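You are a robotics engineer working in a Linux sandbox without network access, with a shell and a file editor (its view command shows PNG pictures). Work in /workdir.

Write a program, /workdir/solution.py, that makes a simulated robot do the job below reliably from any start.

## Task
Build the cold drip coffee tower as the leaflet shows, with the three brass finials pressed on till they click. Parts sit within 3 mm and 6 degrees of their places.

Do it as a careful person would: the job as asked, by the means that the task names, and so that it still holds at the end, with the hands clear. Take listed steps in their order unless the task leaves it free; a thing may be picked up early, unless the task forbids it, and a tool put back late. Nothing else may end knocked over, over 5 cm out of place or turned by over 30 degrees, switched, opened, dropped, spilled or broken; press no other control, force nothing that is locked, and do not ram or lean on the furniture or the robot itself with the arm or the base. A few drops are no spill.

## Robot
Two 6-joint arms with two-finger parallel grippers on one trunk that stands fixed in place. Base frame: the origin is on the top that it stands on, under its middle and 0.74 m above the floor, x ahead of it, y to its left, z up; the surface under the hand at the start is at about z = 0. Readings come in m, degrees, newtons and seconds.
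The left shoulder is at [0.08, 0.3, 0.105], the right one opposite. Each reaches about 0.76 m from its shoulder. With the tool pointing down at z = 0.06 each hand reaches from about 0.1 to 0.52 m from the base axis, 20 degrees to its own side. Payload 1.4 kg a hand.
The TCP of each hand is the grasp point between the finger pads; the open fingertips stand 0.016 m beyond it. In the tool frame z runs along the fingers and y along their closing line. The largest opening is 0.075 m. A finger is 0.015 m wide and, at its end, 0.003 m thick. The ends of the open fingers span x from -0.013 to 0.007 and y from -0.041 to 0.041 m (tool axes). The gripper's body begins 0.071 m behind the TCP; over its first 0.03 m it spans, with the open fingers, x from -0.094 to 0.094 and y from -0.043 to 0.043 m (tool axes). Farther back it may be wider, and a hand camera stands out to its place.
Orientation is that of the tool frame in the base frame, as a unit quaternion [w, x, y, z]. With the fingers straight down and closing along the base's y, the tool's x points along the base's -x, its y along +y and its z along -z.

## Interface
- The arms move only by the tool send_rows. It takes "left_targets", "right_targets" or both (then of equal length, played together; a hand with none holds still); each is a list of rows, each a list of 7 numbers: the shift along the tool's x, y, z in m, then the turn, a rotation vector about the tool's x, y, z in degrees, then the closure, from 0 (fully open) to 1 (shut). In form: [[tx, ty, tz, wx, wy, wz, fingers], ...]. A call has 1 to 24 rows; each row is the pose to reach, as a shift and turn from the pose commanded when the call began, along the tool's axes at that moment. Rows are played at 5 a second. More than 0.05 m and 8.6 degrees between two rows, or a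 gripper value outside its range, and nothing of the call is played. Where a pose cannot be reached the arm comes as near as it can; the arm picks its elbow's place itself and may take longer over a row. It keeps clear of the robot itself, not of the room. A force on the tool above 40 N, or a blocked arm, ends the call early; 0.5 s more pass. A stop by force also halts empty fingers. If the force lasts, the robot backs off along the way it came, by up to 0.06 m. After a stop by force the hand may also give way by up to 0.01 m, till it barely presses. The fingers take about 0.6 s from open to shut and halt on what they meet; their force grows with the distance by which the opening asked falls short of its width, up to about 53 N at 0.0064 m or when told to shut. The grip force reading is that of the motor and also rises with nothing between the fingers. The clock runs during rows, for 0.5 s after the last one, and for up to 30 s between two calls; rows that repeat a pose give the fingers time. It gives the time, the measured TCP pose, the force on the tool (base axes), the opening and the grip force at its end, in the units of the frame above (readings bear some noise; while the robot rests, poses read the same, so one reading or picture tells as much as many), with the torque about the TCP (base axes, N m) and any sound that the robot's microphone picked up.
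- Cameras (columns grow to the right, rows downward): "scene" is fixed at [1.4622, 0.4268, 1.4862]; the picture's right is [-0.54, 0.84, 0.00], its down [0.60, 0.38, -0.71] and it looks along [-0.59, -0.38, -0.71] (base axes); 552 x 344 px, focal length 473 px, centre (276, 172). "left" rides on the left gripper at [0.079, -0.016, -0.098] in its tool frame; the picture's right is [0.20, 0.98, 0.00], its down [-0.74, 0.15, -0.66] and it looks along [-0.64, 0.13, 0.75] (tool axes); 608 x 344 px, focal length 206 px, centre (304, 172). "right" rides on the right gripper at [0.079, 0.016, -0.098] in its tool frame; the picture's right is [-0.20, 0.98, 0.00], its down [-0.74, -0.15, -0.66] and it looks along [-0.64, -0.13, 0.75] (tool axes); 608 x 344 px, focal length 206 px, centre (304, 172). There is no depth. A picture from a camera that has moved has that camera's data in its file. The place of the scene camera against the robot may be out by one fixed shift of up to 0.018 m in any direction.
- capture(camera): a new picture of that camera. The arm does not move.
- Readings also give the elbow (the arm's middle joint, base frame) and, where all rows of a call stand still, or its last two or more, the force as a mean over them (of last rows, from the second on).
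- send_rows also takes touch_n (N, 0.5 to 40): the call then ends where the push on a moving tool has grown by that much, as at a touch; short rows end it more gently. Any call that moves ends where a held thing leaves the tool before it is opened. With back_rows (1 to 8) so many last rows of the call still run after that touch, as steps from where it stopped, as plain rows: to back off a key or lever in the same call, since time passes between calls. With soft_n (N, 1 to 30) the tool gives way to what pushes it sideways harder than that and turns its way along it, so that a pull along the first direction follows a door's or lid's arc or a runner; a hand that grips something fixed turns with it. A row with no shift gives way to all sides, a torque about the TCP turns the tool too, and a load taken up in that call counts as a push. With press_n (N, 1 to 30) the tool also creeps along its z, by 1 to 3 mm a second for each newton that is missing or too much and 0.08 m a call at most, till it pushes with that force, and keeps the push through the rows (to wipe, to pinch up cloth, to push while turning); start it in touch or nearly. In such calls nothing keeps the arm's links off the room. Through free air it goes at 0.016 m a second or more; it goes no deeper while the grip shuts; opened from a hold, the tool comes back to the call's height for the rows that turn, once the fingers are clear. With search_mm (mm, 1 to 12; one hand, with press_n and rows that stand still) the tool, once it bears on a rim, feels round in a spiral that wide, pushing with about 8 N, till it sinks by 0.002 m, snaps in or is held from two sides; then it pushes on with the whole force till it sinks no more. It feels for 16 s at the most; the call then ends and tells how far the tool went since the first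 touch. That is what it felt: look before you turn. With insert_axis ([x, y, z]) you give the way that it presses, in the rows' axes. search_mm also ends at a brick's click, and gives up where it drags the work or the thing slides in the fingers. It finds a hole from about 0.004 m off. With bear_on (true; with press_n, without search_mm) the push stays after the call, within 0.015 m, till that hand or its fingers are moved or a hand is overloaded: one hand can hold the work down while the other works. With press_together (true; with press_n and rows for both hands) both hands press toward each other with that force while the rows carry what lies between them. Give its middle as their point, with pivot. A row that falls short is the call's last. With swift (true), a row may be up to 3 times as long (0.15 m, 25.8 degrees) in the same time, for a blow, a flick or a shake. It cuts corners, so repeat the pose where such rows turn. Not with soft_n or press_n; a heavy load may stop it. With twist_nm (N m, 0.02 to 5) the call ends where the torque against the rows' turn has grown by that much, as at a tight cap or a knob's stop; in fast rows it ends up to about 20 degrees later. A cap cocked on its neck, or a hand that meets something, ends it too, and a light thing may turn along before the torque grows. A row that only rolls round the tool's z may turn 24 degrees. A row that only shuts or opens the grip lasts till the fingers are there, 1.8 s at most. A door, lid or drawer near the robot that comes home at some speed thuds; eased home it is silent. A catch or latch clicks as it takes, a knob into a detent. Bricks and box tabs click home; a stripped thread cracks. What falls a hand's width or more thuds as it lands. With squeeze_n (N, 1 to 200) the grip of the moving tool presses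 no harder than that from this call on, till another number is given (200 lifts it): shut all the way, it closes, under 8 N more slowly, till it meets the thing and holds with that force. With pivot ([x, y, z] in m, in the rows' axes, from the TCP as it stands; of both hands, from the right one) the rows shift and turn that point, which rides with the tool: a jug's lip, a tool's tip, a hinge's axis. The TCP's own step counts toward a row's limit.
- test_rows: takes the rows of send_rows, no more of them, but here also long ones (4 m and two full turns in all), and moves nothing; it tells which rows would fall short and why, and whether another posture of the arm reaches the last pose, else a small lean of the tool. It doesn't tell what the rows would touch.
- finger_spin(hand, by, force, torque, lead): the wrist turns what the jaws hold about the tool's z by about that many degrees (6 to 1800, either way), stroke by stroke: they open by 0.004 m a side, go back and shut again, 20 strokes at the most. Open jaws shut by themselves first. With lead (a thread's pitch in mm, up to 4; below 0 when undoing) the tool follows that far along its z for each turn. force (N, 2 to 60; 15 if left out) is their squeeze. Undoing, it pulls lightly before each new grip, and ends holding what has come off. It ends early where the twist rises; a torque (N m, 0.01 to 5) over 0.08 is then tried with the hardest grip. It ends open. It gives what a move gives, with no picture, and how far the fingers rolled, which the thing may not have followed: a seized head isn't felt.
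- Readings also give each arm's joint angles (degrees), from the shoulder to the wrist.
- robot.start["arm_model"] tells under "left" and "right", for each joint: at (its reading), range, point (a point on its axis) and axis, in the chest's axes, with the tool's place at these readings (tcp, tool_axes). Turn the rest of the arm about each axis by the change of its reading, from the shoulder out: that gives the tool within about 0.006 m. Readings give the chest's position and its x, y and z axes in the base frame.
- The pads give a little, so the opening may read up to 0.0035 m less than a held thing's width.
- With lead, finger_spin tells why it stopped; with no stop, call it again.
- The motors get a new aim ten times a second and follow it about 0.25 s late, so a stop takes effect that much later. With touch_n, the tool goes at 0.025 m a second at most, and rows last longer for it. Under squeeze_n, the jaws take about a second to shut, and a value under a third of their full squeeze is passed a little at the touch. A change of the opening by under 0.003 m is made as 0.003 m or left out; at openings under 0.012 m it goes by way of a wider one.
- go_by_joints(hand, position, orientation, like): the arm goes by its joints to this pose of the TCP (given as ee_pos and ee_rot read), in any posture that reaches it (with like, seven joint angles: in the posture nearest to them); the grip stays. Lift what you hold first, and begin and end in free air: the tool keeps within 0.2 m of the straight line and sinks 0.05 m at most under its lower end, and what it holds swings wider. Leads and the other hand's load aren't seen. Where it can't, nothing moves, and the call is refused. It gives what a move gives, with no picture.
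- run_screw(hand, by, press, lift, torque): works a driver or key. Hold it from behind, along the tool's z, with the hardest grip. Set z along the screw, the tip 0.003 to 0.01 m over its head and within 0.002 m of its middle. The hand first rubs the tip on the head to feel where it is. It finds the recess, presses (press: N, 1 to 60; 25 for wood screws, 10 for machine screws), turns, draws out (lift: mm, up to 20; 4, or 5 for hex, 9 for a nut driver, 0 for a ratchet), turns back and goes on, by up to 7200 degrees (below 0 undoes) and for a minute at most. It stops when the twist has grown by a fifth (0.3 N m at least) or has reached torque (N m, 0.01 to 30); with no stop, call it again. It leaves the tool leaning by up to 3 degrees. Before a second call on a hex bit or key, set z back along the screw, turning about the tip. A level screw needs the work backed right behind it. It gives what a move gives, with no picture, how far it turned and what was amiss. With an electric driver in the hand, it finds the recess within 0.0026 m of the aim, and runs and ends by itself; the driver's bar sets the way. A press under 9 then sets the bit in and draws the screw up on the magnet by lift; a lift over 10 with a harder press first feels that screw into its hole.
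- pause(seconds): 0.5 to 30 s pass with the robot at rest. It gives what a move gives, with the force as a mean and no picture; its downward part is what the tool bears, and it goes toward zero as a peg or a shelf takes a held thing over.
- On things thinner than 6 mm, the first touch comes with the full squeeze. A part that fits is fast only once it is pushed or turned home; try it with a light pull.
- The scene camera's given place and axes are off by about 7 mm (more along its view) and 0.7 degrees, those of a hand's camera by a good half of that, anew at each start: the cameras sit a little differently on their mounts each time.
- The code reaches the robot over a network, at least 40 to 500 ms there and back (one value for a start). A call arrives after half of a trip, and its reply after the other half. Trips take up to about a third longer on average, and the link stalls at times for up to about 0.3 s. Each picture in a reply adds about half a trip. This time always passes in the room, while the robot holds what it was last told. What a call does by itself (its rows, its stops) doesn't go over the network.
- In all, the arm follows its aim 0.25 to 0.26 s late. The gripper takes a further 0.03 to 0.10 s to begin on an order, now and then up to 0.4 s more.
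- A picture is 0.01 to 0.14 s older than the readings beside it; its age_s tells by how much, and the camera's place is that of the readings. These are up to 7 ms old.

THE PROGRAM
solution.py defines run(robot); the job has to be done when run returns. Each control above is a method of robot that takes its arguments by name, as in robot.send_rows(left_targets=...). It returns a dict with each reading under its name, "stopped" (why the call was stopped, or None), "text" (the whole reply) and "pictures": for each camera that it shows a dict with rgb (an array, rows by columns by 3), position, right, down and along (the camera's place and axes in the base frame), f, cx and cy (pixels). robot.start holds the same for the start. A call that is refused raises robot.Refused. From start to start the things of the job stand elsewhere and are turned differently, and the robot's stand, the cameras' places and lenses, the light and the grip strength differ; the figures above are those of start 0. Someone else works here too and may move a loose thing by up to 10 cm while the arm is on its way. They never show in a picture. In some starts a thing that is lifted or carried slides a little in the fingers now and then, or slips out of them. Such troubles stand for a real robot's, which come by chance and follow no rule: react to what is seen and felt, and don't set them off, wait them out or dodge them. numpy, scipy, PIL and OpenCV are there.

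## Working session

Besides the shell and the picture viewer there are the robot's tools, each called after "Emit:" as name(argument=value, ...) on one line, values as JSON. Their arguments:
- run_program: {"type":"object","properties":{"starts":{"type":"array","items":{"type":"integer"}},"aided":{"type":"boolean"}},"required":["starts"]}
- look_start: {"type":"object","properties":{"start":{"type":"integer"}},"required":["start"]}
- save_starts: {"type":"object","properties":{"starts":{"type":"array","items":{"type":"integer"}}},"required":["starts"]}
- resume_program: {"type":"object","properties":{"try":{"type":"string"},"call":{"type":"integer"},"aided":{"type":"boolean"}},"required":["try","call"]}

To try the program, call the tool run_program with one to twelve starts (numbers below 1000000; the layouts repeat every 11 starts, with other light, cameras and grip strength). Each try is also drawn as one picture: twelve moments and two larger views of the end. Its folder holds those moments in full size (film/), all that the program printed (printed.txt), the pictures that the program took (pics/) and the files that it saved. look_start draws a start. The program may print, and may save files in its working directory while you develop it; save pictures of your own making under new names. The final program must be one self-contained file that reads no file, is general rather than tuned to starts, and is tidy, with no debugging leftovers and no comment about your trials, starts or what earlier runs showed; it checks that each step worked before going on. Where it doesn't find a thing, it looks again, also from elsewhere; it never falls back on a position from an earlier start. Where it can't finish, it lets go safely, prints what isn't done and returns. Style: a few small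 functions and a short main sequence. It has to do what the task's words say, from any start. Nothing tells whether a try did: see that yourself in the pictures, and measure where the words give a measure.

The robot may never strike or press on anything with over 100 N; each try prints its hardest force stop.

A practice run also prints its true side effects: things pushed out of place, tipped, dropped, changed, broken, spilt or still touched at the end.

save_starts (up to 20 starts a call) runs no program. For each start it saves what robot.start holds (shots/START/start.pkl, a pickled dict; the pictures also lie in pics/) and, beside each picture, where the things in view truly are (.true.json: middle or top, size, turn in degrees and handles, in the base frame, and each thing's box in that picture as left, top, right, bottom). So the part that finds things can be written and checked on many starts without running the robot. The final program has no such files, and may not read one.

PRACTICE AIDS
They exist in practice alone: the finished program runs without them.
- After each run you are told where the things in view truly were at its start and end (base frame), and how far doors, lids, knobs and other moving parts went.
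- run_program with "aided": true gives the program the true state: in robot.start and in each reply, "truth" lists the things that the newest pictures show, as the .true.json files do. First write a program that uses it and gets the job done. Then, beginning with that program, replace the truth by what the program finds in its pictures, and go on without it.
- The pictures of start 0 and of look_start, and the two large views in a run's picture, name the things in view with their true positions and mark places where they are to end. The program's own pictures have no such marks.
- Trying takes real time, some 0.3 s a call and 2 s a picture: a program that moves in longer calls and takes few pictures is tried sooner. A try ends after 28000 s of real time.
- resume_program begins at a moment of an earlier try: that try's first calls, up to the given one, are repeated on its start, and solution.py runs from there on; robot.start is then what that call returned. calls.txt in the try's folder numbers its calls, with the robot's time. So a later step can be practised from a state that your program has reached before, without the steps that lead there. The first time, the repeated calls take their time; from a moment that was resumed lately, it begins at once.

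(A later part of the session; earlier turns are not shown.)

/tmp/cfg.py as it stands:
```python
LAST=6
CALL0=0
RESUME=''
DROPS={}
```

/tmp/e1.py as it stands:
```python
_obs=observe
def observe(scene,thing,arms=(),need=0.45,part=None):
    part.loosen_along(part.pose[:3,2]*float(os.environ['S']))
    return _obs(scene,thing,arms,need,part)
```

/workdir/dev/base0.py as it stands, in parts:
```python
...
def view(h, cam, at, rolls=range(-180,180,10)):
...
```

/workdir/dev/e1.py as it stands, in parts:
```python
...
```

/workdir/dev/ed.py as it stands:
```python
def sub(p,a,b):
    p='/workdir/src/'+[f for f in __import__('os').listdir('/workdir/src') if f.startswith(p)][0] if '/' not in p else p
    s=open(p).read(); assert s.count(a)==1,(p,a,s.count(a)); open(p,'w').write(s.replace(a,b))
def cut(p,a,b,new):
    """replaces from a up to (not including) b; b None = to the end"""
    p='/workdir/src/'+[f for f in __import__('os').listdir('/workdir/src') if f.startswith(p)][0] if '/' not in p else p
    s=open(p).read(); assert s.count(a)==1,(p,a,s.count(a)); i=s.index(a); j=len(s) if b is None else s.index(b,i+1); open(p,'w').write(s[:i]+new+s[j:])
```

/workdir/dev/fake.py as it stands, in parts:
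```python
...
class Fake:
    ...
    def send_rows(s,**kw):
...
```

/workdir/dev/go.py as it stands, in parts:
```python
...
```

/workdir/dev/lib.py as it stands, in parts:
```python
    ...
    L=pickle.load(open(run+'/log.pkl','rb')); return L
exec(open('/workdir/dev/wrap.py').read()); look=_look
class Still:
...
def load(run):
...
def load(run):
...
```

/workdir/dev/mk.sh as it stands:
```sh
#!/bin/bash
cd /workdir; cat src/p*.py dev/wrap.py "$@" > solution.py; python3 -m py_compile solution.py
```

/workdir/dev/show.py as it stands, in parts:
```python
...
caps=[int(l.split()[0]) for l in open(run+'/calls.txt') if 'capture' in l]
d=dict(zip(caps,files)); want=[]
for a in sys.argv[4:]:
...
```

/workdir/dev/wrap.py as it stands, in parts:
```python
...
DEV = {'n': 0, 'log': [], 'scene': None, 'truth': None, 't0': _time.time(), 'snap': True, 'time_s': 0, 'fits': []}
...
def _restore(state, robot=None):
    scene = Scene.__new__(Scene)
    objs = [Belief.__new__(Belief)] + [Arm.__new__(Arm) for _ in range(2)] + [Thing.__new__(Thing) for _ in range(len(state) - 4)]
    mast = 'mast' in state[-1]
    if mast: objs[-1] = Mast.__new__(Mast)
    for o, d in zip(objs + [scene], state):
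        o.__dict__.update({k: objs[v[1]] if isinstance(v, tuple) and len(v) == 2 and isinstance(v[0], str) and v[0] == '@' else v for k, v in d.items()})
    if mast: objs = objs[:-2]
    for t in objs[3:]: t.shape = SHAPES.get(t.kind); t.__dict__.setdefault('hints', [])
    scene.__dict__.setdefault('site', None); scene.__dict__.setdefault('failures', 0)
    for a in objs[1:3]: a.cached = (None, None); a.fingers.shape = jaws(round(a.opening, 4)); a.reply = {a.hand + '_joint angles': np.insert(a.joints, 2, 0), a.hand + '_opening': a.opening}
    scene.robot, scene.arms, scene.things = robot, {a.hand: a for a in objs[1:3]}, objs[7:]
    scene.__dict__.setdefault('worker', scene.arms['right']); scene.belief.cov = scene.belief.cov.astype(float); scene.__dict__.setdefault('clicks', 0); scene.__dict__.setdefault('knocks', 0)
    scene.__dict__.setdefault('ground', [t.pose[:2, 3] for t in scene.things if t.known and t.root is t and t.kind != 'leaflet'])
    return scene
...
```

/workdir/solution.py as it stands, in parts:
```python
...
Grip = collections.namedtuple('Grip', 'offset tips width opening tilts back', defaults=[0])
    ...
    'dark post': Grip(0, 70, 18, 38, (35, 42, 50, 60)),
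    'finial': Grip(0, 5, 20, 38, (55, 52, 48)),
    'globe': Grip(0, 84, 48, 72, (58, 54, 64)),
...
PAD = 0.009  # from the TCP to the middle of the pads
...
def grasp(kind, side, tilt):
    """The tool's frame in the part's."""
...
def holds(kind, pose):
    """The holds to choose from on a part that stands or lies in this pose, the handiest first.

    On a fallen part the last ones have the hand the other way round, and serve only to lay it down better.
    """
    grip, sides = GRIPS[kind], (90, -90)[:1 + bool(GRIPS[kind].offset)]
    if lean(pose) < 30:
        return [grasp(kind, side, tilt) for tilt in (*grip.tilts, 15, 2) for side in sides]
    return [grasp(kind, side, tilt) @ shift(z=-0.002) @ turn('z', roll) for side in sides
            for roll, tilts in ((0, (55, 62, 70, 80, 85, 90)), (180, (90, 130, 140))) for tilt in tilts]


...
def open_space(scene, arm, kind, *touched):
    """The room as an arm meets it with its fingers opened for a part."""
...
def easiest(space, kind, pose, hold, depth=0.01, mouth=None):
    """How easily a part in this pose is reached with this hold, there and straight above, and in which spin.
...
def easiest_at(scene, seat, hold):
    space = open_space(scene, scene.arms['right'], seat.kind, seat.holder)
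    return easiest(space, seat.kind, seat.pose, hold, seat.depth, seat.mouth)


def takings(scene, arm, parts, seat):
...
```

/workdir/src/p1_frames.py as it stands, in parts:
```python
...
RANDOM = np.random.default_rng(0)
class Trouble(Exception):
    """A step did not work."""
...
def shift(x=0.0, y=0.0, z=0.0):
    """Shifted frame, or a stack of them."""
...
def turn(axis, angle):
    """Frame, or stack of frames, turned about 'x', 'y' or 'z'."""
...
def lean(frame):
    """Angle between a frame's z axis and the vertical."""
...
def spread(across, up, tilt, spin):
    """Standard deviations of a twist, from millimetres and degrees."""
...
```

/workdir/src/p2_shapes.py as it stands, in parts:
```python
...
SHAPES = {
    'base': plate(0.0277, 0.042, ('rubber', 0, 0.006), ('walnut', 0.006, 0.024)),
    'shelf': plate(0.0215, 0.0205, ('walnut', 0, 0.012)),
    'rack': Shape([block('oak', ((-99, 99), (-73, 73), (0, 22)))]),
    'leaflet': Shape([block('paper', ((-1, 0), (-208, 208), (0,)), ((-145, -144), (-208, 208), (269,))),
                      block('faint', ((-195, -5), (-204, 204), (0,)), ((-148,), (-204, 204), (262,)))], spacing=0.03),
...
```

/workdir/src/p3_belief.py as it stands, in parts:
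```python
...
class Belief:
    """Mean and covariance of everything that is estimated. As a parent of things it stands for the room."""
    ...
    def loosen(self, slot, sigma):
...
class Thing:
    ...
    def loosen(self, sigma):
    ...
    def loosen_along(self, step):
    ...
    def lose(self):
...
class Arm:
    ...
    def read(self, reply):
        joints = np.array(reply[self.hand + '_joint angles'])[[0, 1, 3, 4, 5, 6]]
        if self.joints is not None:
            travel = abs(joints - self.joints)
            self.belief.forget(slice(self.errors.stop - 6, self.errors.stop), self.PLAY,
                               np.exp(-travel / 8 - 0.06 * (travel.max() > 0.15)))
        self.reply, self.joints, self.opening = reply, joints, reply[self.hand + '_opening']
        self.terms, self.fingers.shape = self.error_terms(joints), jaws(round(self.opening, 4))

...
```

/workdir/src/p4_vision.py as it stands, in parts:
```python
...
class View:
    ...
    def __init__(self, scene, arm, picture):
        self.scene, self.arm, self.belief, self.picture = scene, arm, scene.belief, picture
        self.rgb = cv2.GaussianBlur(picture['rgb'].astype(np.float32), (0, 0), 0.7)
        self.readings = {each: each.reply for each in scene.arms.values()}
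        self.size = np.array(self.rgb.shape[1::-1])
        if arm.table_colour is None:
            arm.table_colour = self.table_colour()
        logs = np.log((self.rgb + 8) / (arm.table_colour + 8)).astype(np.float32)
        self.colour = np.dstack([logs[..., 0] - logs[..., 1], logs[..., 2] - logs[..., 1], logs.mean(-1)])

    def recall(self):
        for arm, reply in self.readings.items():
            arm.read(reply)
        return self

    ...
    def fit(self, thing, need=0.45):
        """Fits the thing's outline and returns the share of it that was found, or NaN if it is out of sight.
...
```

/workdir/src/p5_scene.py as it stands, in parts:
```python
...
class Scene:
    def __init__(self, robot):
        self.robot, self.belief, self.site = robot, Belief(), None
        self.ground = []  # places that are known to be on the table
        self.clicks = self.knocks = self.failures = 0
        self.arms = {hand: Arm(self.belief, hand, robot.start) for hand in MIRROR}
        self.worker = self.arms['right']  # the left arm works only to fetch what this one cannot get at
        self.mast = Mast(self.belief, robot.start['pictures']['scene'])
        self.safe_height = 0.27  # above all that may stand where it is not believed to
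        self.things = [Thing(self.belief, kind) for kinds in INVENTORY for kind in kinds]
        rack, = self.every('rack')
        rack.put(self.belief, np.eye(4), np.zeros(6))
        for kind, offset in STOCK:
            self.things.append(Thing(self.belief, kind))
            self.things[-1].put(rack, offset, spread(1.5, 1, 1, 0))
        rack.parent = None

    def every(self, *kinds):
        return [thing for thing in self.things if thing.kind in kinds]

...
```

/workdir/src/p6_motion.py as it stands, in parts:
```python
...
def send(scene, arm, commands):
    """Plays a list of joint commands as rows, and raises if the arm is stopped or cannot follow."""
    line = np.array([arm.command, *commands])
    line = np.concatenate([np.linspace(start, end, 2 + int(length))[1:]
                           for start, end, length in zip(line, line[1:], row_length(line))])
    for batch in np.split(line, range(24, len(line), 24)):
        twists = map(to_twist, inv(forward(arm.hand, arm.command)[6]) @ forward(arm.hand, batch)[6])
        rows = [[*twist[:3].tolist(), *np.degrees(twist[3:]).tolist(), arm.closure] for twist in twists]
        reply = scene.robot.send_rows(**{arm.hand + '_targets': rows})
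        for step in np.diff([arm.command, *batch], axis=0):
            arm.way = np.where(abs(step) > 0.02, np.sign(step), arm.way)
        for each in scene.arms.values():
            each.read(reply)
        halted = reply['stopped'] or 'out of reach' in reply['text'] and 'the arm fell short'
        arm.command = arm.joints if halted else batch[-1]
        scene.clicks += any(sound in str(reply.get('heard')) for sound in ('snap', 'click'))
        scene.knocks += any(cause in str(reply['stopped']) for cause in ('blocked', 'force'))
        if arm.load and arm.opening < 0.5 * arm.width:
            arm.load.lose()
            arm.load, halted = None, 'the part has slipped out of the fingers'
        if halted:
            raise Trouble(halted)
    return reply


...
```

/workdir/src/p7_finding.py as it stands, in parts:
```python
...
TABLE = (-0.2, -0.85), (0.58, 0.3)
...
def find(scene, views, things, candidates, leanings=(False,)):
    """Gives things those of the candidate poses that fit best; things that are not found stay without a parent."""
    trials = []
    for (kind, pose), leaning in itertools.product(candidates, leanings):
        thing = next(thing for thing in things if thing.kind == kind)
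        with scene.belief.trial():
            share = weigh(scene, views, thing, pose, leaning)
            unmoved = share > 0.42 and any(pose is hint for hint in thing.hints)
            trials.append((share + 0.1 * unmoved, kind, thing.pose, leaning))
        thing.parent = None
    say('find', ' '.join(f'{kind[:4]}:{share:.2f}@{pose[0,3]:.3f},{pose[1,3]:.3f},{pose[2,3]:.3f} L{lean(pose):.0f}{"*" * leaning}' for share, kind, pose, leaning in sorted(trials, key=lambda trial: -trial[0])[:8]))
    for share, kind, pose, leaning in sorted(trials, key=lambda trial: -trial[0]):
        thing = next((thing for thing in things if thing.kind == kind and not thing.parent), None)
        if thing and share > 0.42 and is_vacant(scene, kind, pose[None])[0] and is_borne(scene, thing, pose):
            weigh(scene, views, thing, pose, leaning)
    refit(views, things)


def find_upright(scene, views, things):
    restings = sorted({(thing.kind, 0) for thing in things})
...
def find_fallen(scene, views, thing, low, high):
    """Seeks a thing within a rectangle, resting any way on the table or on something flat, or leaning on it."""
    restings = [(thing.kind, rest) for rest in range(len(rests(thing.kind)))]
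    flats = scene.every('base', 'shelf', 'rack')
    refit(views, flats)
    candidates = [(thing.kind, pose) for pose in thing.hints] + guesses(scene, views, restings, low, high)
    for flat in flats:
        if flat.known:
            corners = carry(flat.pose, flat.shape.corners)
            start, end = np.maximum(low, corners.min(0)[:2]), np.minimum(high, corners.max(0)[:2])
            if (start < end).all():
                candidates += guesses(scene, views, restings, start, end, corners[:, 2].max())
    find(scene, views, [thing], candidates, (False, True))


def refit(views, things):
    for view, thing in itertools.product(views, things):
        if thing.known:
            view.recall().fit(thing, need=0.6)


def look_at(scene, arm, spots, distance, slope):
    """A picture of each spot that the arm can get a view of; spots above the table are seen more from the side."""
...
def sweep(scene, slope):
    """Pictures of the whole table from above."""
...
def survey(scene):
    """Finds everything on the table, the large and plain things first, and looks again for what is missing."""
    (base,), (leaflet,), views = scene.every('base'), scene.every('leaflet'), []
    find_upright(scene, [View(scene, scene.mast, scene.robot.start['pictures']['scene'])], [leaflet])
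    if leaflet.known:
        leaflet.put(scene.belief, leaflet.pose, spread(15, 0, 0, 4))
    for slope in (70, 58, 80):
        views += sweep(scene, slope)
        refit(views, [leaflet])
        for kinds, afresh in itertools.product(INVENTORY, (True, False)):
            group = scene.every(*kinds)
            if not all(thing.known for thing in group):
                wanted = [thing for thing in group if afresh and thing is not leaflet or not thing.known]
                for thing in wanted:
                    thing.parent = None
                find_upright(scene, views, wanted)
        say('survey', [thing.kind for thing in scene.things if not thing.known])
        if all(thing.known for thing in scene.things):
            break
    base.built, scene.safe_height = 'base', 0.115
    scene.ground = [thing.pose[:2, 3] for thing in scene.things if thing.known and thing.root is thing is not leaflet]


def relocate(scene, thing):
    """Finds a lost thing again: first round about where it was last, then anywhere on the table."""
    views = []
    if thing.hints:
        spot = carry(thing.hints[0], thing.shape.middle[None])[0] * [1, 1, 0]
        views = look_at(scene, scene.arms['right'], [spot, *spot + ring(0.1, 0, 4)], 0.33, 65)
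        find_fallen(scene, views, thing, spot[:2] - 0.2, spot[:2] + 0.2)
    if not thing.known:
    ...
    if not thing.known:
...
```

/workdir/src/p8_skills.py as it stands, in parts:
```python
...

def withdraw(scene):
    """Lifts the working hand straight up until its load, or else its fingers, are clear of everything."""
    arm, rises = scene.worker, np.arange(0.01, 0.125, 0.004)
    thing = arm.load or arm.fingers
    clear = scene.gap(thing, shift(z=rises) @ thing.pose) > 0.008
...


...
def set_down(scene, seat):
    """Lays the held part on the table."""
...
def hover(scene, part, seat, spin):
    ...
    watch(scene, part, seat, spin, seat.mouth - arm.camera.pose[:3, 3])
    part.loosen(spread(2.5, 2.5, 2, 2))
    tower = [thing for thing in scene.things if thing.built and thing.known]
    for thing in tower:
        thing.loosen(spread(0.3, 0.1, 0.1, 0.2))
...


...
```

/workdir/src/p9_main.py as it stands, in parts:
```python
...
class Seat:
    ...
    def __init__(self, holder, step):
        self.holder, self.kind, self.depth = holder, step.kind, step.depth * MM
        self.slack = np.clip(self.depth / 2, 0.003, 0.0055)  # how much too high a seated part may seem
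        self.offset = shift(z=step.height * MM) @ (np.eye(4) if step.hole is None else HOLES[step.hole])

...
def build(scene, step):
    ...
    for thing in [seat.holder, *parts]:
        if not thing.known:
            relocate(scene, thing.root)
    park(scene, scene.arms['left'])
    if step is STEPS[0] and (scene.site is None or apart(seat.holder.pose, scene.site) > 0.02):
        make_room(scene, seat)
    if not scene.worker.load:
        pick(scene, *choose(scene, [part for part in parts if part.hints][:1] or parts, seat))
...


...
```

```bash
cd /workdir; export OMP_NUM_THREADS=1 OPENBLAS_NUM_THREADS=1; S=0.004 EXTRA=/tmp/e1.py python3 dev/slide.py "carafe,shelf,coffee cylinder,filter,finial,globe,lid,needle"
```

```text
carafe 14 bad z [0 0 0 0 0 0] bad xy [0 1 0 0 1 1] t [1.1 1.1 1.1 1.1 1.  1. ]
shelf 28 bad z [0 0 0 1 2 0] bad xy [0 0 0 1 4 0] t [1.  1.1 1.  1.  1.3 1. ]
coffee cylinder 14 bad z [0 0 0 1 0 0] bad xy [0 0 0 0 0 1] t [1.2 1.1 1.1 1.1 1.2 1.2]
filter 14 bad z [0 2 1 2 0 2] bad xy [0 2 1 2 0 2] t [0.9 0.8 0.8 0.8 0.8 1. ]
finial 14 bad z [0 0 0 0 0 0] bad xy [0 0 0 0 1 1] t [0.7 0.7 0.7 0.8 0.8 0.8]
globe 14 bad z [0 0 0 0 0 0] bad xy [0 1 2 3 4 3] t [1.4 1.4 1.4 1.4 1.4 1.4]
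lid 14 bad z [0 0 0 1 1 1] bad xy [0 0 0 1 1 0] t [0.8 0.9 0.8 0.7 1.1 1. ]
needle 14 bad z [0 0 0 0 0 0] bad xy [0 3 2 3 2 2] t [0.6 0.6 0.7 0.7 0.9 0.7]
```

```bash
cd /workdir; grep -n "recall\|\.read(" src/*.py; python3 - <<'E'
import pickle,numpy as np
np.set_printoptions(precision=3,suppress=True,linewidth=200)
L=pickle.load(open('/workdir/runs/041_start82/log.pkl','rb'))
for i in range(20,42):
    n,kw,r=L[i]
    if n=='send_rows':
        k=list(kw)[0]; a=np.array(kw[k]); print(i,k,len(a),'max shift',np.linalg.norm(a[:,:3],axis=1).max().round(3),'end',np.linalg.norm(a[-1,:3]).round(3),r['left_joint angles'])
    else: print(i,n,kw)
E
grep -n "survey\|STEP drip" runs/041_start82/say.txt
```

```text
src/p3_belief.py:118:        self.read(reply)
src/p4_vision.py:50:    """A picture from a hand's camera. It holds while the arms stand, or are recalled, as they were then."""
src/p4_vision.py:62:    def recall(self):
src/p4_vision.py:64:            arm.read(reply)
src/p6_motion.py:28:            each.read(reply)
src/p7_finding.py:106:        totals = [total + sums for total, sums in zip(totals, heat(view.recall(), places, level))]
src/p7_finding.py:126:    lengths = np.array([len(view.recall().contour(thing)[0]) for view in views])
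src/p7_finding.py:128:    shares = np.nan_to_num([views[number].recall().fit(thing, need=0.4) for number in best])
src/p7_finding.py:178:            view.recall().fit(thing, need=0.6)
20 capture {'camera': 'left'}
21 left_targets 9 max shift 0.099 end 0.099 [25.3, -3.5, 0.0, 83.1, 75.7, 56.3, 100.5]
22 capture {'camera': 'left'}
23 left_targets 15 max shift 0.201 end 0.201 [54.1, -32.9, 0.0, 91.8, 81.9, 75.7, 67.3]
24 capture {'camera': 'left'}
25 left_targets 18 max shift 0.332 end 0.332 [-20.0, -25.0, 0.0, 64.4, 76.5, 89.7, 0.1]
26 left_targets 17 max shift 0.014 end 0.014 [-20.1, -24.7, 0.0, 64.4, 79.3, 89.3, 0.1]
27 right_targets 2 max shift 0.0 end 0.0 [-20.1, -24.8, 0.0, 64.4, 79.3, 89.3, 0.1]
28 right_targets 18 max shift 0.444 end 0.444 [-20.1, -24.8, 0.0, 64.4, 79.3, 89.3, 0.1]
29 capture {'camera': 'right'}
30 right_targets 3 max shift 0.021 end 0.021 [-20.1, -24.8, 0.0, 64.4, 79.3, 89.3, 0.1]
31 capture {'camera': 'right'}
32 right_targets 2 max shift 0.008 end 0.008 [-20.1, -24.8, 0.0, 64.4, 79.3, 89.3, 0.1]
33 right_targets 2 max shift 0.0 end 0.0 [-20.1, -24.8, 0.0, 64.4, 79.3, 89.3, 0.1]
34 right_targets 1 max shift 0.007 end 0.007 [-20.1, -24.8, 0.0, 64.4, 79.3, 89.3, 0.1]
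35 right_targets 1 max shift 0.007 end 0.007 [-20.1, -24.8, 0.0, 64.4, 79.3, 89.3, 0.1]
36 right_targets 2 max shift 0.008 end 0.008 [-20.1, -24.8, 0.0, 64.4, 79.3, 89.3, 0.1]
37 right_targets 2 max shift 0.009 end 0.009 [-20.1, -24.8, 0.0, 64.4, 79.3, 89.3, 0.1]
38 right_targets 2 max shift 0.009 end 0.009 [-20.1, -24.8, 0.0, 64.4, 79.3, 89.3, 0.1]
39 right_targets 2 max shift 0.011 end 0.011 [-20.1, -24.8, 0.0, 64.4, 79.3, 89.3, 0.1]
40 right_targets 1 max shift 0.006 end 0.006 [-20.1, -24.8, 0.0, 64.4, 79.3, 89.3, 0.1]
41 right_targets 1 max shift 0.004 end 0.004 [-20.1, -24.8, 0.0, 64.4, 79.3, 89.3, 0.1]
6:[25 57s 44r] survey []
7:[25 57s 44r] STEP drip dish
```

```bash
cd /workdir; cat > /tmp/edit1.py <<'E'
exec(open('/workdir/dev/ed.py').read())
# the arms' state after a search
sub('p4',"        self.readings = {each: each.reply for each in scene.arms.values()}\n        self.size = np.array(self.rgb.shape[1::-1])\n",
 "        self.reply, self.size = scene.reply, np.array(self.rgb.shape[1::-1])\n")
sub('p4',"        for arm, reply in self.readings.items():\n            arm.read(reply)\n","        self.scene.stand_as(self.reply)\n")
sub('p3',"        self.reply, self.joints, self.opening = reply, joints, reply[self.hand + '_opening']\n","        self.joints, self.opening = joints, reply[self.hand + '_opening']\n        self.reply = reply  # DEV\n")
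sub('p5',"        self.robot, self.belief, self.site = robot, Belief(), None\n","        self.robot, self.reply, self.belief, self.site = robot, robot.start, Belief(), None\n")
sub('p5',"    def every(self, *kinds):\n",'''    def stand_as(self, reply):
        for arm in self.arms.values():
            arm.read(reply)

    def every(self, *kinds):
''')
sub('p6',"        reply = scene.robot.send_rows(","        reply = scene.reply = scene.robot.send_rows(")
sub('p6',"        for each in scene.arms.values():\n            each.read(reply)\n","        scene.stand_as(reply)\n")
sub('p7',"def refit(views, things):\n","def refit(scene, views, things):\n")
sub('p7',"            view.recall().fit(thing, need=0.6)\n","            view.recall().fit(thing, need=0.6)\n    scene.stand_as(scene.reply)\n")
sub('p7',"    refit(views, things)\n\n\ndef find_upright","    refit(scene, views, things)\n\n\ndef find_upright")
sub('p7',"    refit(views, flats)\n","    refit(scene, views, flats)\n")
sub('p7',"        refit(views, [leaflet])\n","        refit(scene, views, [leaflet])\n")
# posts that slide along their length
sub('p8',"    part.loosen(spread(2.5, 2.5, 2, 2))\n","    part.loosen(spread(2.5, 2.5, 2, 2))\n    part.loosen_along(0.004 * part.pose[:3, 2] * ('post' in part.kind))\n")
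sub('p9',"        self.slack = np.clip(self.depth / 2, 0.003, 0.0055)  # how much too high a seated part may seem\n",
 "        # How much too high a seated part may seem; a post's height in the fingers is the hardest to see.\n        self.slack = 0.008 if 'post' in step.kind else np.clip(self.depth / 2, 0.003, 0.0055)\n")
# a close look at what has fallen
sub('p7',"def relocate(scene, thing):\n",'''def look_closer(scene, views, thing):
    """Looks straight down on a thing that lies on its side, to tell which end is which."""
    pose, middle = thing.pose, shift(*thing.middle)
    views = views + look_at(scene, scene.arms['right'], [thing.middle * [1, 1, 0]], 0.14 + thing.shape.radius, 85)
    thing.parent = None
    find(scene, views, [thing], [(thing.kind, middle @ turn('z', end) @ inv(middle) @ pose) for end in (0, 180)],
         (False, True))


def relocate(scene, thing):
''')
sub('p7',"""    if not thing.known:
        find_fallen(scene, views + sweep(scene, RANDOM.uniform(55, 80)), thing, *TABLE)
""","""    if not thing.known:
        views += sweep(scene, RANDOM.uniform(55, 80))
        find_fallen(scene, views, thing, *TABLE)
    if thing.known and 60 < lean(thing.pose) < 120:
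        look_closer(scene, views, thing)
""")
sub('p8',"    withdraw(scene)\n    set_down(scene, seat)\n    raise Trouble(f'the {part.kind} does not go in')","    withdraw(scene)\n    set_down(scene, seat)\n    part.lose()\n    raise Trouble(f'the {part.kind} does not go in')")
sub('/workdir/dev/wrap.py',"    scene.robot, scene.arms, scene.things =","    scene.reply = {**objs[1].reply, **objs[2].reply}\n    scene.robot, scene.arms, scene.things =")
E
python3 /tmp/edit1.py; grep -n "readings\b" dev/*.py | head; cat dev/dry.py | head -60; ls runs/036_start63/snap | grep step | tr '\n' ' '
```

```text
dev/final_v1.py:432:    """An arm whose tool is truly off its readings: as if each joint had a fixed error, a sag and some play,
dev/final_v1.py:496:        readings, real = joints - self.true_joints + self.joints, self.physical(joints)
dev/final_v1.py:497:        room = [readings - LIMITS[0], LIMITS[1] - readings, real - LIMITS[0] + 2, LIMITS[1] + 2 - real]
dev/final_v1.py:597:        self.readings = {each: each.reply for each in scene.arms.values()}
dev/final_v1.py:605:        for arm, reply in self.readings.items():
dev/final_v1.py:1064:    """Sets the command so far beyond the readings that the tool presses on a point with this force."""
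dev/kin.py:11:    """axes/points at all-zero readings"""
"""dry run of the planning with a perfect robot: [FALL=1] python3 dev/dry.py layouts..."""
exec(open('/workdir/dev/lib.py').read())
def send(scene,arm,commands,**o):
    arm.command=np.array(commands[-1]); assert np.isfinite(arm.command).all()
    w=GRIPS[CUR[0]].width*MM if arm is scene.worker else 0
    arm.read({arm.hand+'_joint angles':np.insert(arm.command,2,0),arm.hand+'_opening':max(w,(1-arm.closure)*0.075),'right_ft_force':0})
    scene.clicks+=1
    return {'text':'click','right_ft_force':0,'left_ft_force':0,'stopped':None}
def observe(scene,thing,hands=('right',),need=0,part=None): return {t:1 for t in scene.things}
def relocate(scene,thing): thing.put(scene.belief,thing.hints[0],spread(1,0,0,1))
CUR=['base']; LOG=[]
def say(*a):
    if a[0]=='choose': LOG.append(('L' if len(a)>5 else '')+'t%d %.2f/%.2f'%tuple(a[2]))
    if a[0]=='pressing': LOG.append('P t%d F%.0f e%.2f'%tuple(a[1]))
    if a[0]=='drag': LOG.append(f'drag {a[1]:.2f} {norm(a[3][:3])*1000:.0f}mm')
    if a[0]=='TROUBLE': LOG.append(f'!{a[2]}')
    if a[0]=='free place': LOG.append(f'free {a[1]} {a[2]:.2f}')
    if a[0]=='dragged': CUR[0]='drip dish'
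_drag=drag
def drag(*a): CUR[0]='base'; _drag(*a)
class R: Refused=KeyError
def test(s):
    global print,RANDOM
    sc=restored(pickle.load(open(f'/tmp/fnd/{s}.pkl','rb')),R); out=[]; print=lambda *a:None; RANDOM=np.random.default_rng(s+int(os.environ.get('SEED',0)))
    for a in sc.arms.values(): a.command=a.joints; a.closure=0.84*(a.hand=='left'); a.way=np.zeros(6)
    t0=time.time()
    for step in STEPS:
        CUR[0]=step.kind; LOG.clear(); t1=time.time(); tag=''
        if os.environ.get('FALL') and step.kind in ('carafe','pale post','coffee cylinder','dark post','finial','globe','needle') and step.name[-1] not in '2':
            p=[t for t in sc.every(step.kind) if not t.built][0]; rest=min(rests(p.kind),key=lambda r:abs(lean(r)-90))
            while True:
                P=shift(*RANDOM.uniform((0.1,-0.7),(0.5,0.1)))@turn('z',RANDOM.uniform(0,360))@rest
                if sc.gap(p,P)>0.005: break
            p.put(sc.belief,P,spread(1,0,0,1)); p.hints=[P]; tag=f'FALLEN {p.middle[:2].round(2)}'
        ok=persist(sc,step.name,4,build,step)
        if ok and step.kind=='finial': persist(sc,step.name,1,press_home,[t for t in sc.things if t.built==step.name][0])
        if tag or not os.environ.get('FALL') or not ok: out.append(f'{step.name:16s} {time.time()-t1:3.0f}s {tag} '+' '.join(dict.fromkeys(LOG))+('' if ok else ' FAIL'))
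        if not ok:
            if not tag: break
            seat=seat_for(sc,step); p.put(seat.holder,seat.pose,spread(1,1,1,1)); p.built=step.name; sc.arms['right'].load=None
    return f'== {s} {time.time()-t0:.0f}s\n'+('\n' if os.environ.get('FALL') else ' | ').join(' '.join(o.split()) for o in out)
if __name__=='__main__':
    import multiprocessing as mp
    with mp.Pool(2) as p:
        for r in p.imap(test,[int(a) for a in sys.argv[1:]]): print(r,flush=True)
step00_24.pkl step01_72.pkl step02_99.pkl step03_128.pkl step04_169.pkl step05_207.pkl step06_241.pkl step07_281.pkl step08_311.pkl step09_345.pkl step10_380.pkl step11_411.pkl step12_437.pkl step13_475.pkl step14_510.pkl step15_561.pkl step16_611.pkl step17_659.pkl step18_696.pkl step19_732.pkl 
```

```bash
cd /workdir; DROPS="{'finial 1':7,'finial 2':9,'finial 3':6,'lid':7,'needle':7}" python3 dev/go.py 20 036_start63 14
```

```text
resume 036_start63 call 510
```

Emit:
resume_program(try="036_start63", call=510)

```text
start 63: the program ran to its end; ended at 1036 s after 129 calls; force stops 0; side effects: none; picture: runs/042_start63/film.png
truly, at the start (base frame, m): tower base middle [0.245, -0.266, 0.012], turned 95.0 degrees; drip dish middle [0.429, -0.214, 0.008], turned 107.0 degrees; small carafe middle [0.274, -0.114, 0.044], turned 106.0 degrees; white funnel middle [0.111, -0.158, 0.012], turned 81.0 degrees; pale post middle [0.354, -0.635, 0.091], turned 78.0 degrees; dark post middle [0.344, -0.684, 0.091], turned 78.0 degrees; pale post middle [0.305, -0.625, 0.091], turned 78.0 degrees; dark post middle [0.295, -0.673, 0.091], turned 78.0 degrees; pale post middle [0.257, -0.614, 0.091], turned 78.0 degrees; dark post middle [0.246, -0.663, 0.091], turned 78.0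 degrees; tower shelf middle [0.42, -0.451, 0.006], turned 91.0 degrees; tower shelf middle [0.182, -0.468, 0.006], turned 99.0 degrees; coffee cylinder middle [0.435, -0.042, 0.048], turned 94.0 degrees; red spreader middle [0.102, -0.073, 0.01], turned 100.0 degrees; water globe middle [0.373, 0.141, 0.049], turned 112.0 degrees; globe lid middle [0.158, 0.077, 0.009], turned 94.0 degrees
truly, at the end (base frame, m): tower base middle [0.279, -0.239, 0.012], turned 75.0 degrees; drip dish middle [0.294, -0.243, 0.027], turned 107.0 degrees; small carafe middle [0.294, -0.244, 0.066], turned 78.0 degrees; white funnel middle [0.293, -0.244, 0.114], turned 68.0 degrees; pale post middle [0.312, -0.309, 0.093], turned 102.0 degrees; dark post middle [0.23, -0.226, 0.23], turned 164.0 degrees; pale post middle [0.229, -0.226, 0.093], turned 150.0 degrees; dark post middle [0.343, -0.196, 0.23], turned 134.0 degrees; pale post middle [0.343, -0.196, 0.093], turned 118.0 degrees; dark post middle [0.312, -0.31, 0.23], turned 105.0 degrees; tower shelf middle [0.279, -0.239, 0.282], turned 75.0 degrees; tower shelf middle [0.299, -0.26, 0.155], turned -165.0 degrees; coffee cylinder middle [0.295, -0.244, 0.189], turned 80.0 degrees; steel filter middle [0.296, -0.244, 0.196], turned 56.0 degrees; red spreader middle [0.294, -0.244, 0.239], turned -19.0 degrees; water globe middle [0.373, 0.141, 0.049], turned 112.0 degrees
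finial 1: forced drop
finial 1: there is no way to hold the finial
finial 1: there is no way to hold the finial
finial 1: there is no way to hold the finial
finial 1: there is no way to hold the finial
finial 1: there is no way to hold the finial
finial 1: there is no way to hold the finial
finial 1: there is no way to hold the finial
undone ['finial 1', 'finial 2', 'finial 3', 'globe', 'lid', 'needle']
cpu 59 real 514
```

```bash
cd /workdir; cut -c1-260 runs/042_start63/say.txt | head -30; python3 dev/show.py 042_start63 3 0.7 518-536
```

```text
[510 0s 361r] STEP finial 1
[512 810s 364r] choose finial [55.      0.9995  0.9192] [ 0.3376 -0.7323  0.021 ] 0
[516 819s 369r] pick [0.91 0.85] [-2.  -3.2 42.2  3.9  5.  15.2]
[518 821s 370r] pick [0.87 0.83] [-0.7  0.2 17.   2.5  8.4 -0.6]
[523 826s 373r] closed 0.0203 [ 1.1 -0.4 -2.9 -2.1 -7.7 -0. ]
[525 828s 375r] lifted 0.0203 0.75 [ -0.4  -0.2  -0.5   6.8  -0.6 -10.5]
[525 828s 375r] FORCED DROP
[528 833s 378r] TROUBLE finial 1 forced drop 
[540 851s 393r] find fini:0.68@0.373,-0.795,0.010 L87 fini:0.63@0.382,-0.802,0.010 L87 fini:0.61@0.373,-0.792,0.012 L99* fini:0.60@0.382,-0.800,0.004 L71* fini:0.57@0.395,-0.794,-0.000 L34* fini:0.55@0.398,-0.787,0.002 L32* fini:0.44@0.394,-0.772,0.016 L16* fi
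[542 860s 396r] find fini:0.86@0.378,-0.799,0.010 L87 fini:0.78@0.378,-0.800,0.007 L86* fini:0.69@0.402,-0.791,0.010 L87 fini:0.61@0.402,-0.790,0.009 L87*
[543 861s 397r] TROUBLE finial 1 there is no way to hold the finial 
[555 879s 412r] find fini:0.92@0.378,-0.797,0.010 L87 fini:0.85@0.378,-0.798,0.005 L85* fini:0.65@0.403,-0.787,0.010 L87 fini:0.59@0.403,-0.788,0.004 L84* fini:0.58@0.389,-0.797,-0.003 L23* fini:0.55@0.384,-0.794,-0.001 L27* fini:0.51@0.228,-0.710,0.032 L87 fi
[557 887s 415r] find fini:0.85@0.378,-0.798,0.010 L87 fini:0.77@0.379,-0.798,0.006 L85* fini:0.59@0.403,-0.789,0.010 L87 fini:0.57@0.403,-0.789,0.006 L86*
[558 889s 416r] TROUBLE finial 1 there is no way to hold the finial 
[570 908s 431r] find fini:0.91@0.378,-0.797,0.010 L87 fini:0.84@0.377,-0.797,0.005 L87* fini:0.82@0.374,-0.798,0.010 L87 fini:0.74@0.373,-0.798,0.005 L88* fini:0.51@0.228,-0.714,0.032 L87 fini:0.49@0.401,-0.789,0.010 L87 fini:0.48@0.400,-0.791,0.003 L79* fini:
[572 917s 434r] find fini:0.88@0.377,-0.798,0.010 L87 fini:0.80@0.377,-0.798,0.007 L86* fini:0.63@0.402,-0.789,0.010 L87 fini:0.55@0.402,-0.789,0.009 L88*
[573 918s 435r] TROUBLE finial 1 there is no way to hold the finial 
[585 934s 450r] find fini:0.92@0.377,-0.797,0.010 L87 fini:0.83@0.378,-0.798,0.005 L84* fini:0.69@0.402,-0.787,0.010 L87 fini:0.69@0.281,-0.726,0.022 L0 fini:0.61@0.388,-0.799,-0.002 L20* fini:0.60@0.402,-0.787,0.006 L85* fini:0.59@0.385,-0.796,0.000 L28* fini
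[587 943s 453r] find fini:0.84@0.378,-0.798,0.010 L87 fini:0.75@0.378,-0.798,0.006 L84* fini:0.66@0.402,-0.789,0.010 L87 fini:0.57@0.401,-0.789,0.007 L84*
[588 944s 454r] TROUBLE finial 1 there is no way to hold the finial 
[600 961s 469r] find fini:0.93@0.379,-0.797,0.010 L87 fini:0.84@0.379,-0.797,0.003 L84* fini:0.82@0.379,-0.797,0.010 L87 fini:0.82@0.376,-0.798,0.010 L87 fini:0.77@0.379,-0.797,0.002 L84* fini:0.73@0.376,-0.798,0.002 L83* fini:0.52@0.397,-0.793,-0.002 L29* fin
[602 970s 473r] find fini:0.86@0.380,-0.799,0.010 L87 fini:0.78@0.380,-0.799,0.004 L84* fini:0.62@0.404,-0.789,0.010 L87 fini:0.55@0.403,-0.789,0.005 L87*
[603 972s 474r] TROUBLE finial 1 there is no way to hold the finial 
[615 988s 488r] find fini:0.96@0.379,-0.797,0.010 L87 fini:0.89@0.378,-0.797,0.004 L88* fini:0.86@0.376,-0.798,0.010 L87 fini:0.79@0.375,-0.798,0.004 L88* fini:0.61@0.246,-0.716,0.022 L0 fini:0.60@0.381,-0.801,0.010 L87 fini:0.56@0.390,-0.792,0.000 L29* fini:0
[617 997s 491r] find fini:0.88@0.379,-0.798,0.010 L87 fini:0.80@0.379,-0.798,0.006 L87* fini:0.64@0.404,-0.788,0.010 L87 fini:0.54@0.403,-0.788,0.007 L88*
[618 999s 492r] TROUBLE finial 1 there is no way to hold the finial 
[630 1016s 506r] find fini:0.96@0.379,-0.797,0.010 L87 fini:0.88@0.378,-0.798,0.004 L88* fini:0.86@0.378,-0.798,0.010 L87 fini:0.86@0.375,-0.798,0.010 L87 fini:0.77@0.378,-0.798,0.004 L87* fini:0.77@0.374,-0.798,0.005 L89* fini:0.55@0.393,-0.794,0.001 L33* fin
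[632 1024s 509r] find fini:0.86@0.379,-0.799,0.010 L87 fini:0.80@0.378,-0.799,0.005 L86* fini:0.67@0.403,-0.789,0.010 L87 fini:0.62@0.403,-0.789,0.006 L85*
[633 1026s 510r] TROUBLE finial 1 there is no way to hold the finial Traceback (most recent call last):
  File "/workdir/dev/show.py", line 11, in <module>
    mont([d[c] for c in want],cols,sc,labels=want)
          ~^^^
KeyError: 518
```

View /workdir/v/a.png

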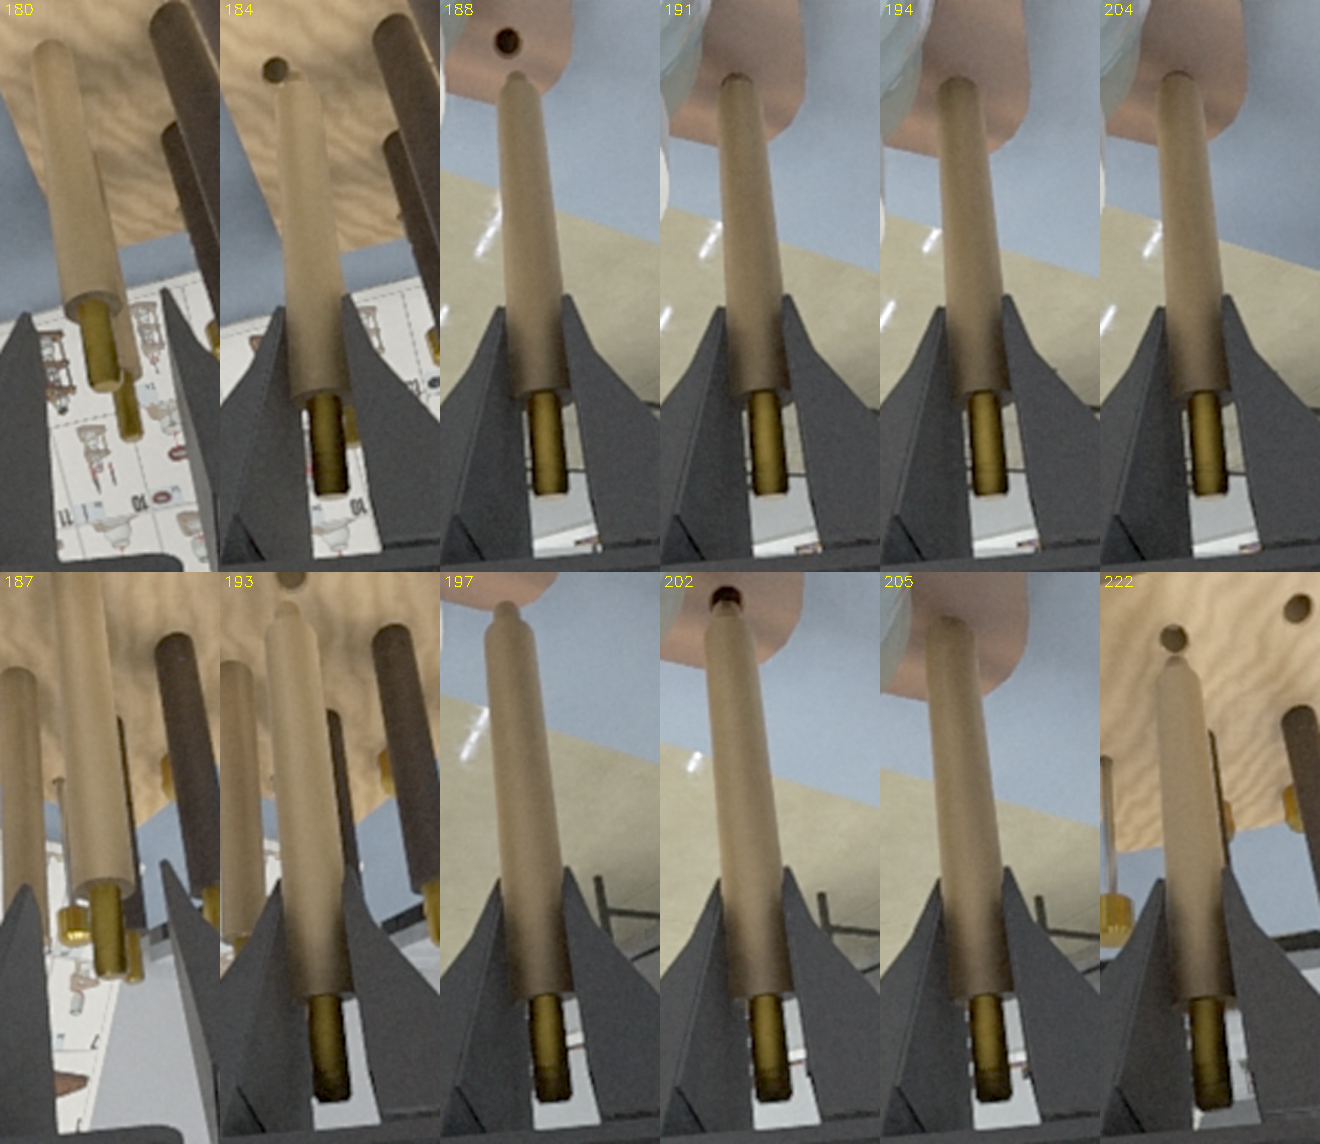

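```bash
cd /workdir; cat > /tmp/edit2.py <<'E'
exec(open('/workdir/dev/ed.py').read())
sub('p8',"""    On a fallen part the last ones have the hand the other way round, and serve only to lay it down better.
""","""    On a fallen part the last ones have the hand the other way round, or on a finial's two ends,
    and serve only to lay it down better.
""")
sub('p8',"""    return [grasp(kind, side, tilt) @ shift(z=-0.002) @ turn('z', roll) for side in sides
            for roll, tilts in ((0, (55, 62, 70, 80, 85, 90)), (180, (90, 130, 140))) for tilt in tilts]
""","""    ends = [shift(*SHAPES[kind].middle) @ turn('x', side) @ shift(z=-PAD) for side in (90, -90) if kind == 'finial']
    found = [grasp(kind, side, tilt) @ turn('z', roll) for side in sides
             for roll, tilts in ((0, (55, 62, 70, 80, 85, 90)), (180, (90, 130, 140))) for tilt in tilts]
    return [hold @ shift(z=-0.002) for hold in found + ends]
""")
sub('p8',"""    space = open_space(scene, scene.arms['right'], seat.kind, seat.holder)
    return easiest(space, seat.kind, seat.pose, hold, seat.depth, seat.mouth)
""","""    space = open_space(scene, scene.arms['right'], seat.kind, seat.holder)
    ease, spin = easiest(space, seat.kind, seat.pose, hold, seat.depth, seat.mouth)
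    return ease * (abs(hold[2, 1]) < 0.7), spin
""")
sub('p8',"'finial': Grip(0, 5, 20, 38,","'finial': Grip(0, 5, 23.5, 38,")
E
python3 /tmp/edit2.py; sed -i 's/d=dict(zip(caps,files)); want=\[\]/c0=int((__import__("re").search(r"^CALL0=(\\d+)",open(run+"\/solution.py").read(),8) or [0,0])[1]); caps=[c for c in caps if c>c0]; d=dict(zip(caps,files[-len(caps):] if c0 else files)); want=[]/' dev/show.py; sed -n '57,84p' src/p2_shapes.py; DROPS="{'finial 1':7,'finial 2':9,'finial 3':6,'lid':7,'needle':7}" python3 dev/go.py 20 036_start63 14
```

```text
class Shape:
    """Convex pieces, the rims of their holes, and dots all over their surface."""

    def __init__(self, pieces, rims=(), spacing=0.008):
        self.pieces, self.rims = pieces, list(rims)
        self.corners = np.concatenate([piece.corners for piece in pieces])
        self.low, self.high = self.corners.min(0), self.corners.max(0)
        self.middle = (self.low + self.high) / 2
        self.radius = norm(self.corners - self.middle, axis=1).max()
        shares = np.linspace(0, 1, 30)[:, None, None]
        dots = [self.corners] + [(piece.ends[0] + shares * (piece.ends[1] - piece.ends[0])).reshape(-1, 3)
                                 for piece in pieces]
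        dots = np.concatenate(dots + [piece.scatter(3000) for piece in pieces])
        self.dots = dots[np.unique((dots - self.low) // spacing, axis=0, return_index=True)[1]]

    def box_distance(self, points):
        return norm(np.maximum(abs(points - self.middle) - (self.high - self.low) / 2, 0), axis=-1)

    def distance(self, points, reach=0.03):
        """Never more than the distance of each point from the shape; rough beyond the reach, below zero inside."""
        distance = self.box_distance(points)
        near = distance < reach
        if near.any():
            exact = np.min([piece.distance(points[near]) for piece in self.pieces], axis=0)
            distance[near] = np.where(distance[near] > 0, np.maximum(exact, distance[near]), exact)
        return distance


resume 036_start63 call 510
```

Emit:
resume_program(try="036_start63", call=510)

```text
start 63: the program ran to its end; ended at 1438 s after 302 calls; force stops 0; side effects: tower finial1 on the floor; picture: runs/043_start63/film.png
truly, at the start (base frame, m): tower base middle [0.245, -0.266, 0.012], turned 95.0 degrees; drip dish middle [0.429, -0.214, 0.008], turned 107.0 degrees; small carafe middle [0.274, -0.114, 0.044], turned 106.0 degrees; white funnel middle [0.111, -0.158, 0.012], turned 81.0 degrees; pale post middle [0.354, -0.635, 0.091], turned 78.0 degrees; dark post middle [0.344, -0.684, 0.091], turned 78.0 degrees; pale post middle [0.305, -0.625, 0.091], turned 78.0 degrees; dark post middle [0.295, -0.673, 0.091], turned 78.0 degrees; pale post middle [0.257, -0.614, 0.091], turned 78.0 degrees; dark post middle [0.246, -0.663, 0.091], turned 78.0 degrees; tower shelf middle [0.42, -0.451, 0.006], turned 91.0 degrees; tower shelf middle [0.182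, -0.468, 0.006], turned 99.0 degrees; coffee cylinder middle [0.435, -0.042, 0.048], turned 94.0 degrees; red spreader middle [0.102, -0.073, 0.01], turned 100.0 degrees; water globe middle [0.373, 0.141, 0.049], turned 112.0 degrees; globe lid middle [0.158, 0.077, 0.009], turned 94.0 degrees
truly, at the end (base frame, m): tower base middle [0.279, -0.239, 0.012], turned 75.0 degrees; drip dish middle [0.294, -0.243, 0.027], turned 107.0 degrees; small carafe middle [0.294, -0.244, 0.066], turned 78.0 degrees; white funnel middle [0.293, -0.244, 0.114], turned 68.0 degrees; pale post middle [0.312, -0.309, 0.093], turned 102.0 degrees; dark post middle [0.23, -0.226, 0.23], turned 164.0 degrees; pale post middle [0.229, -0.226, 0.093], turned 150.0 degrees; dark post middle [0.343, -0.196, 0.23], turned 134.0 degrees; pale post middle [0.343, -0.196, 0.093], turned 118.0 degrees; dark post middle [0.312, -0.309, 0.23], turned 104.0 degrees; tower shelf middle [0.279, -0.239, 0.282], turned 75.0 degrees; tower shelf middle [0.298, -0.26, 0.155], turned -165.0 degrees; coffee cylinder middle [0.294, -0.244, 0.189], turned 80.0 degrees; steel filter middle [0.296, -0.244, 0.196], turned 56.0 degrees; red spreader middle [0.294, -0.244, 0.239], turned -19.0 degrees; water globe middle [0.373, 0.141, 0.049], turned 112.0 degrees
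finial 1: forced drop
finial 2: forced drop
finial 2: the finial is not where it was
finial 2: the fingers have missed the finial
finial 2: the fingers have missed the finial
finial 2: there is no way to hold the finial
finial 2: there is no way to hold the finial
finial 2: the fingers have missed the finial
finial 2: the fingers have missed the finial
undone ['finial 2', 'finial 3', 'globe', 'lid', 'needle']
cpu 164 real 406
```

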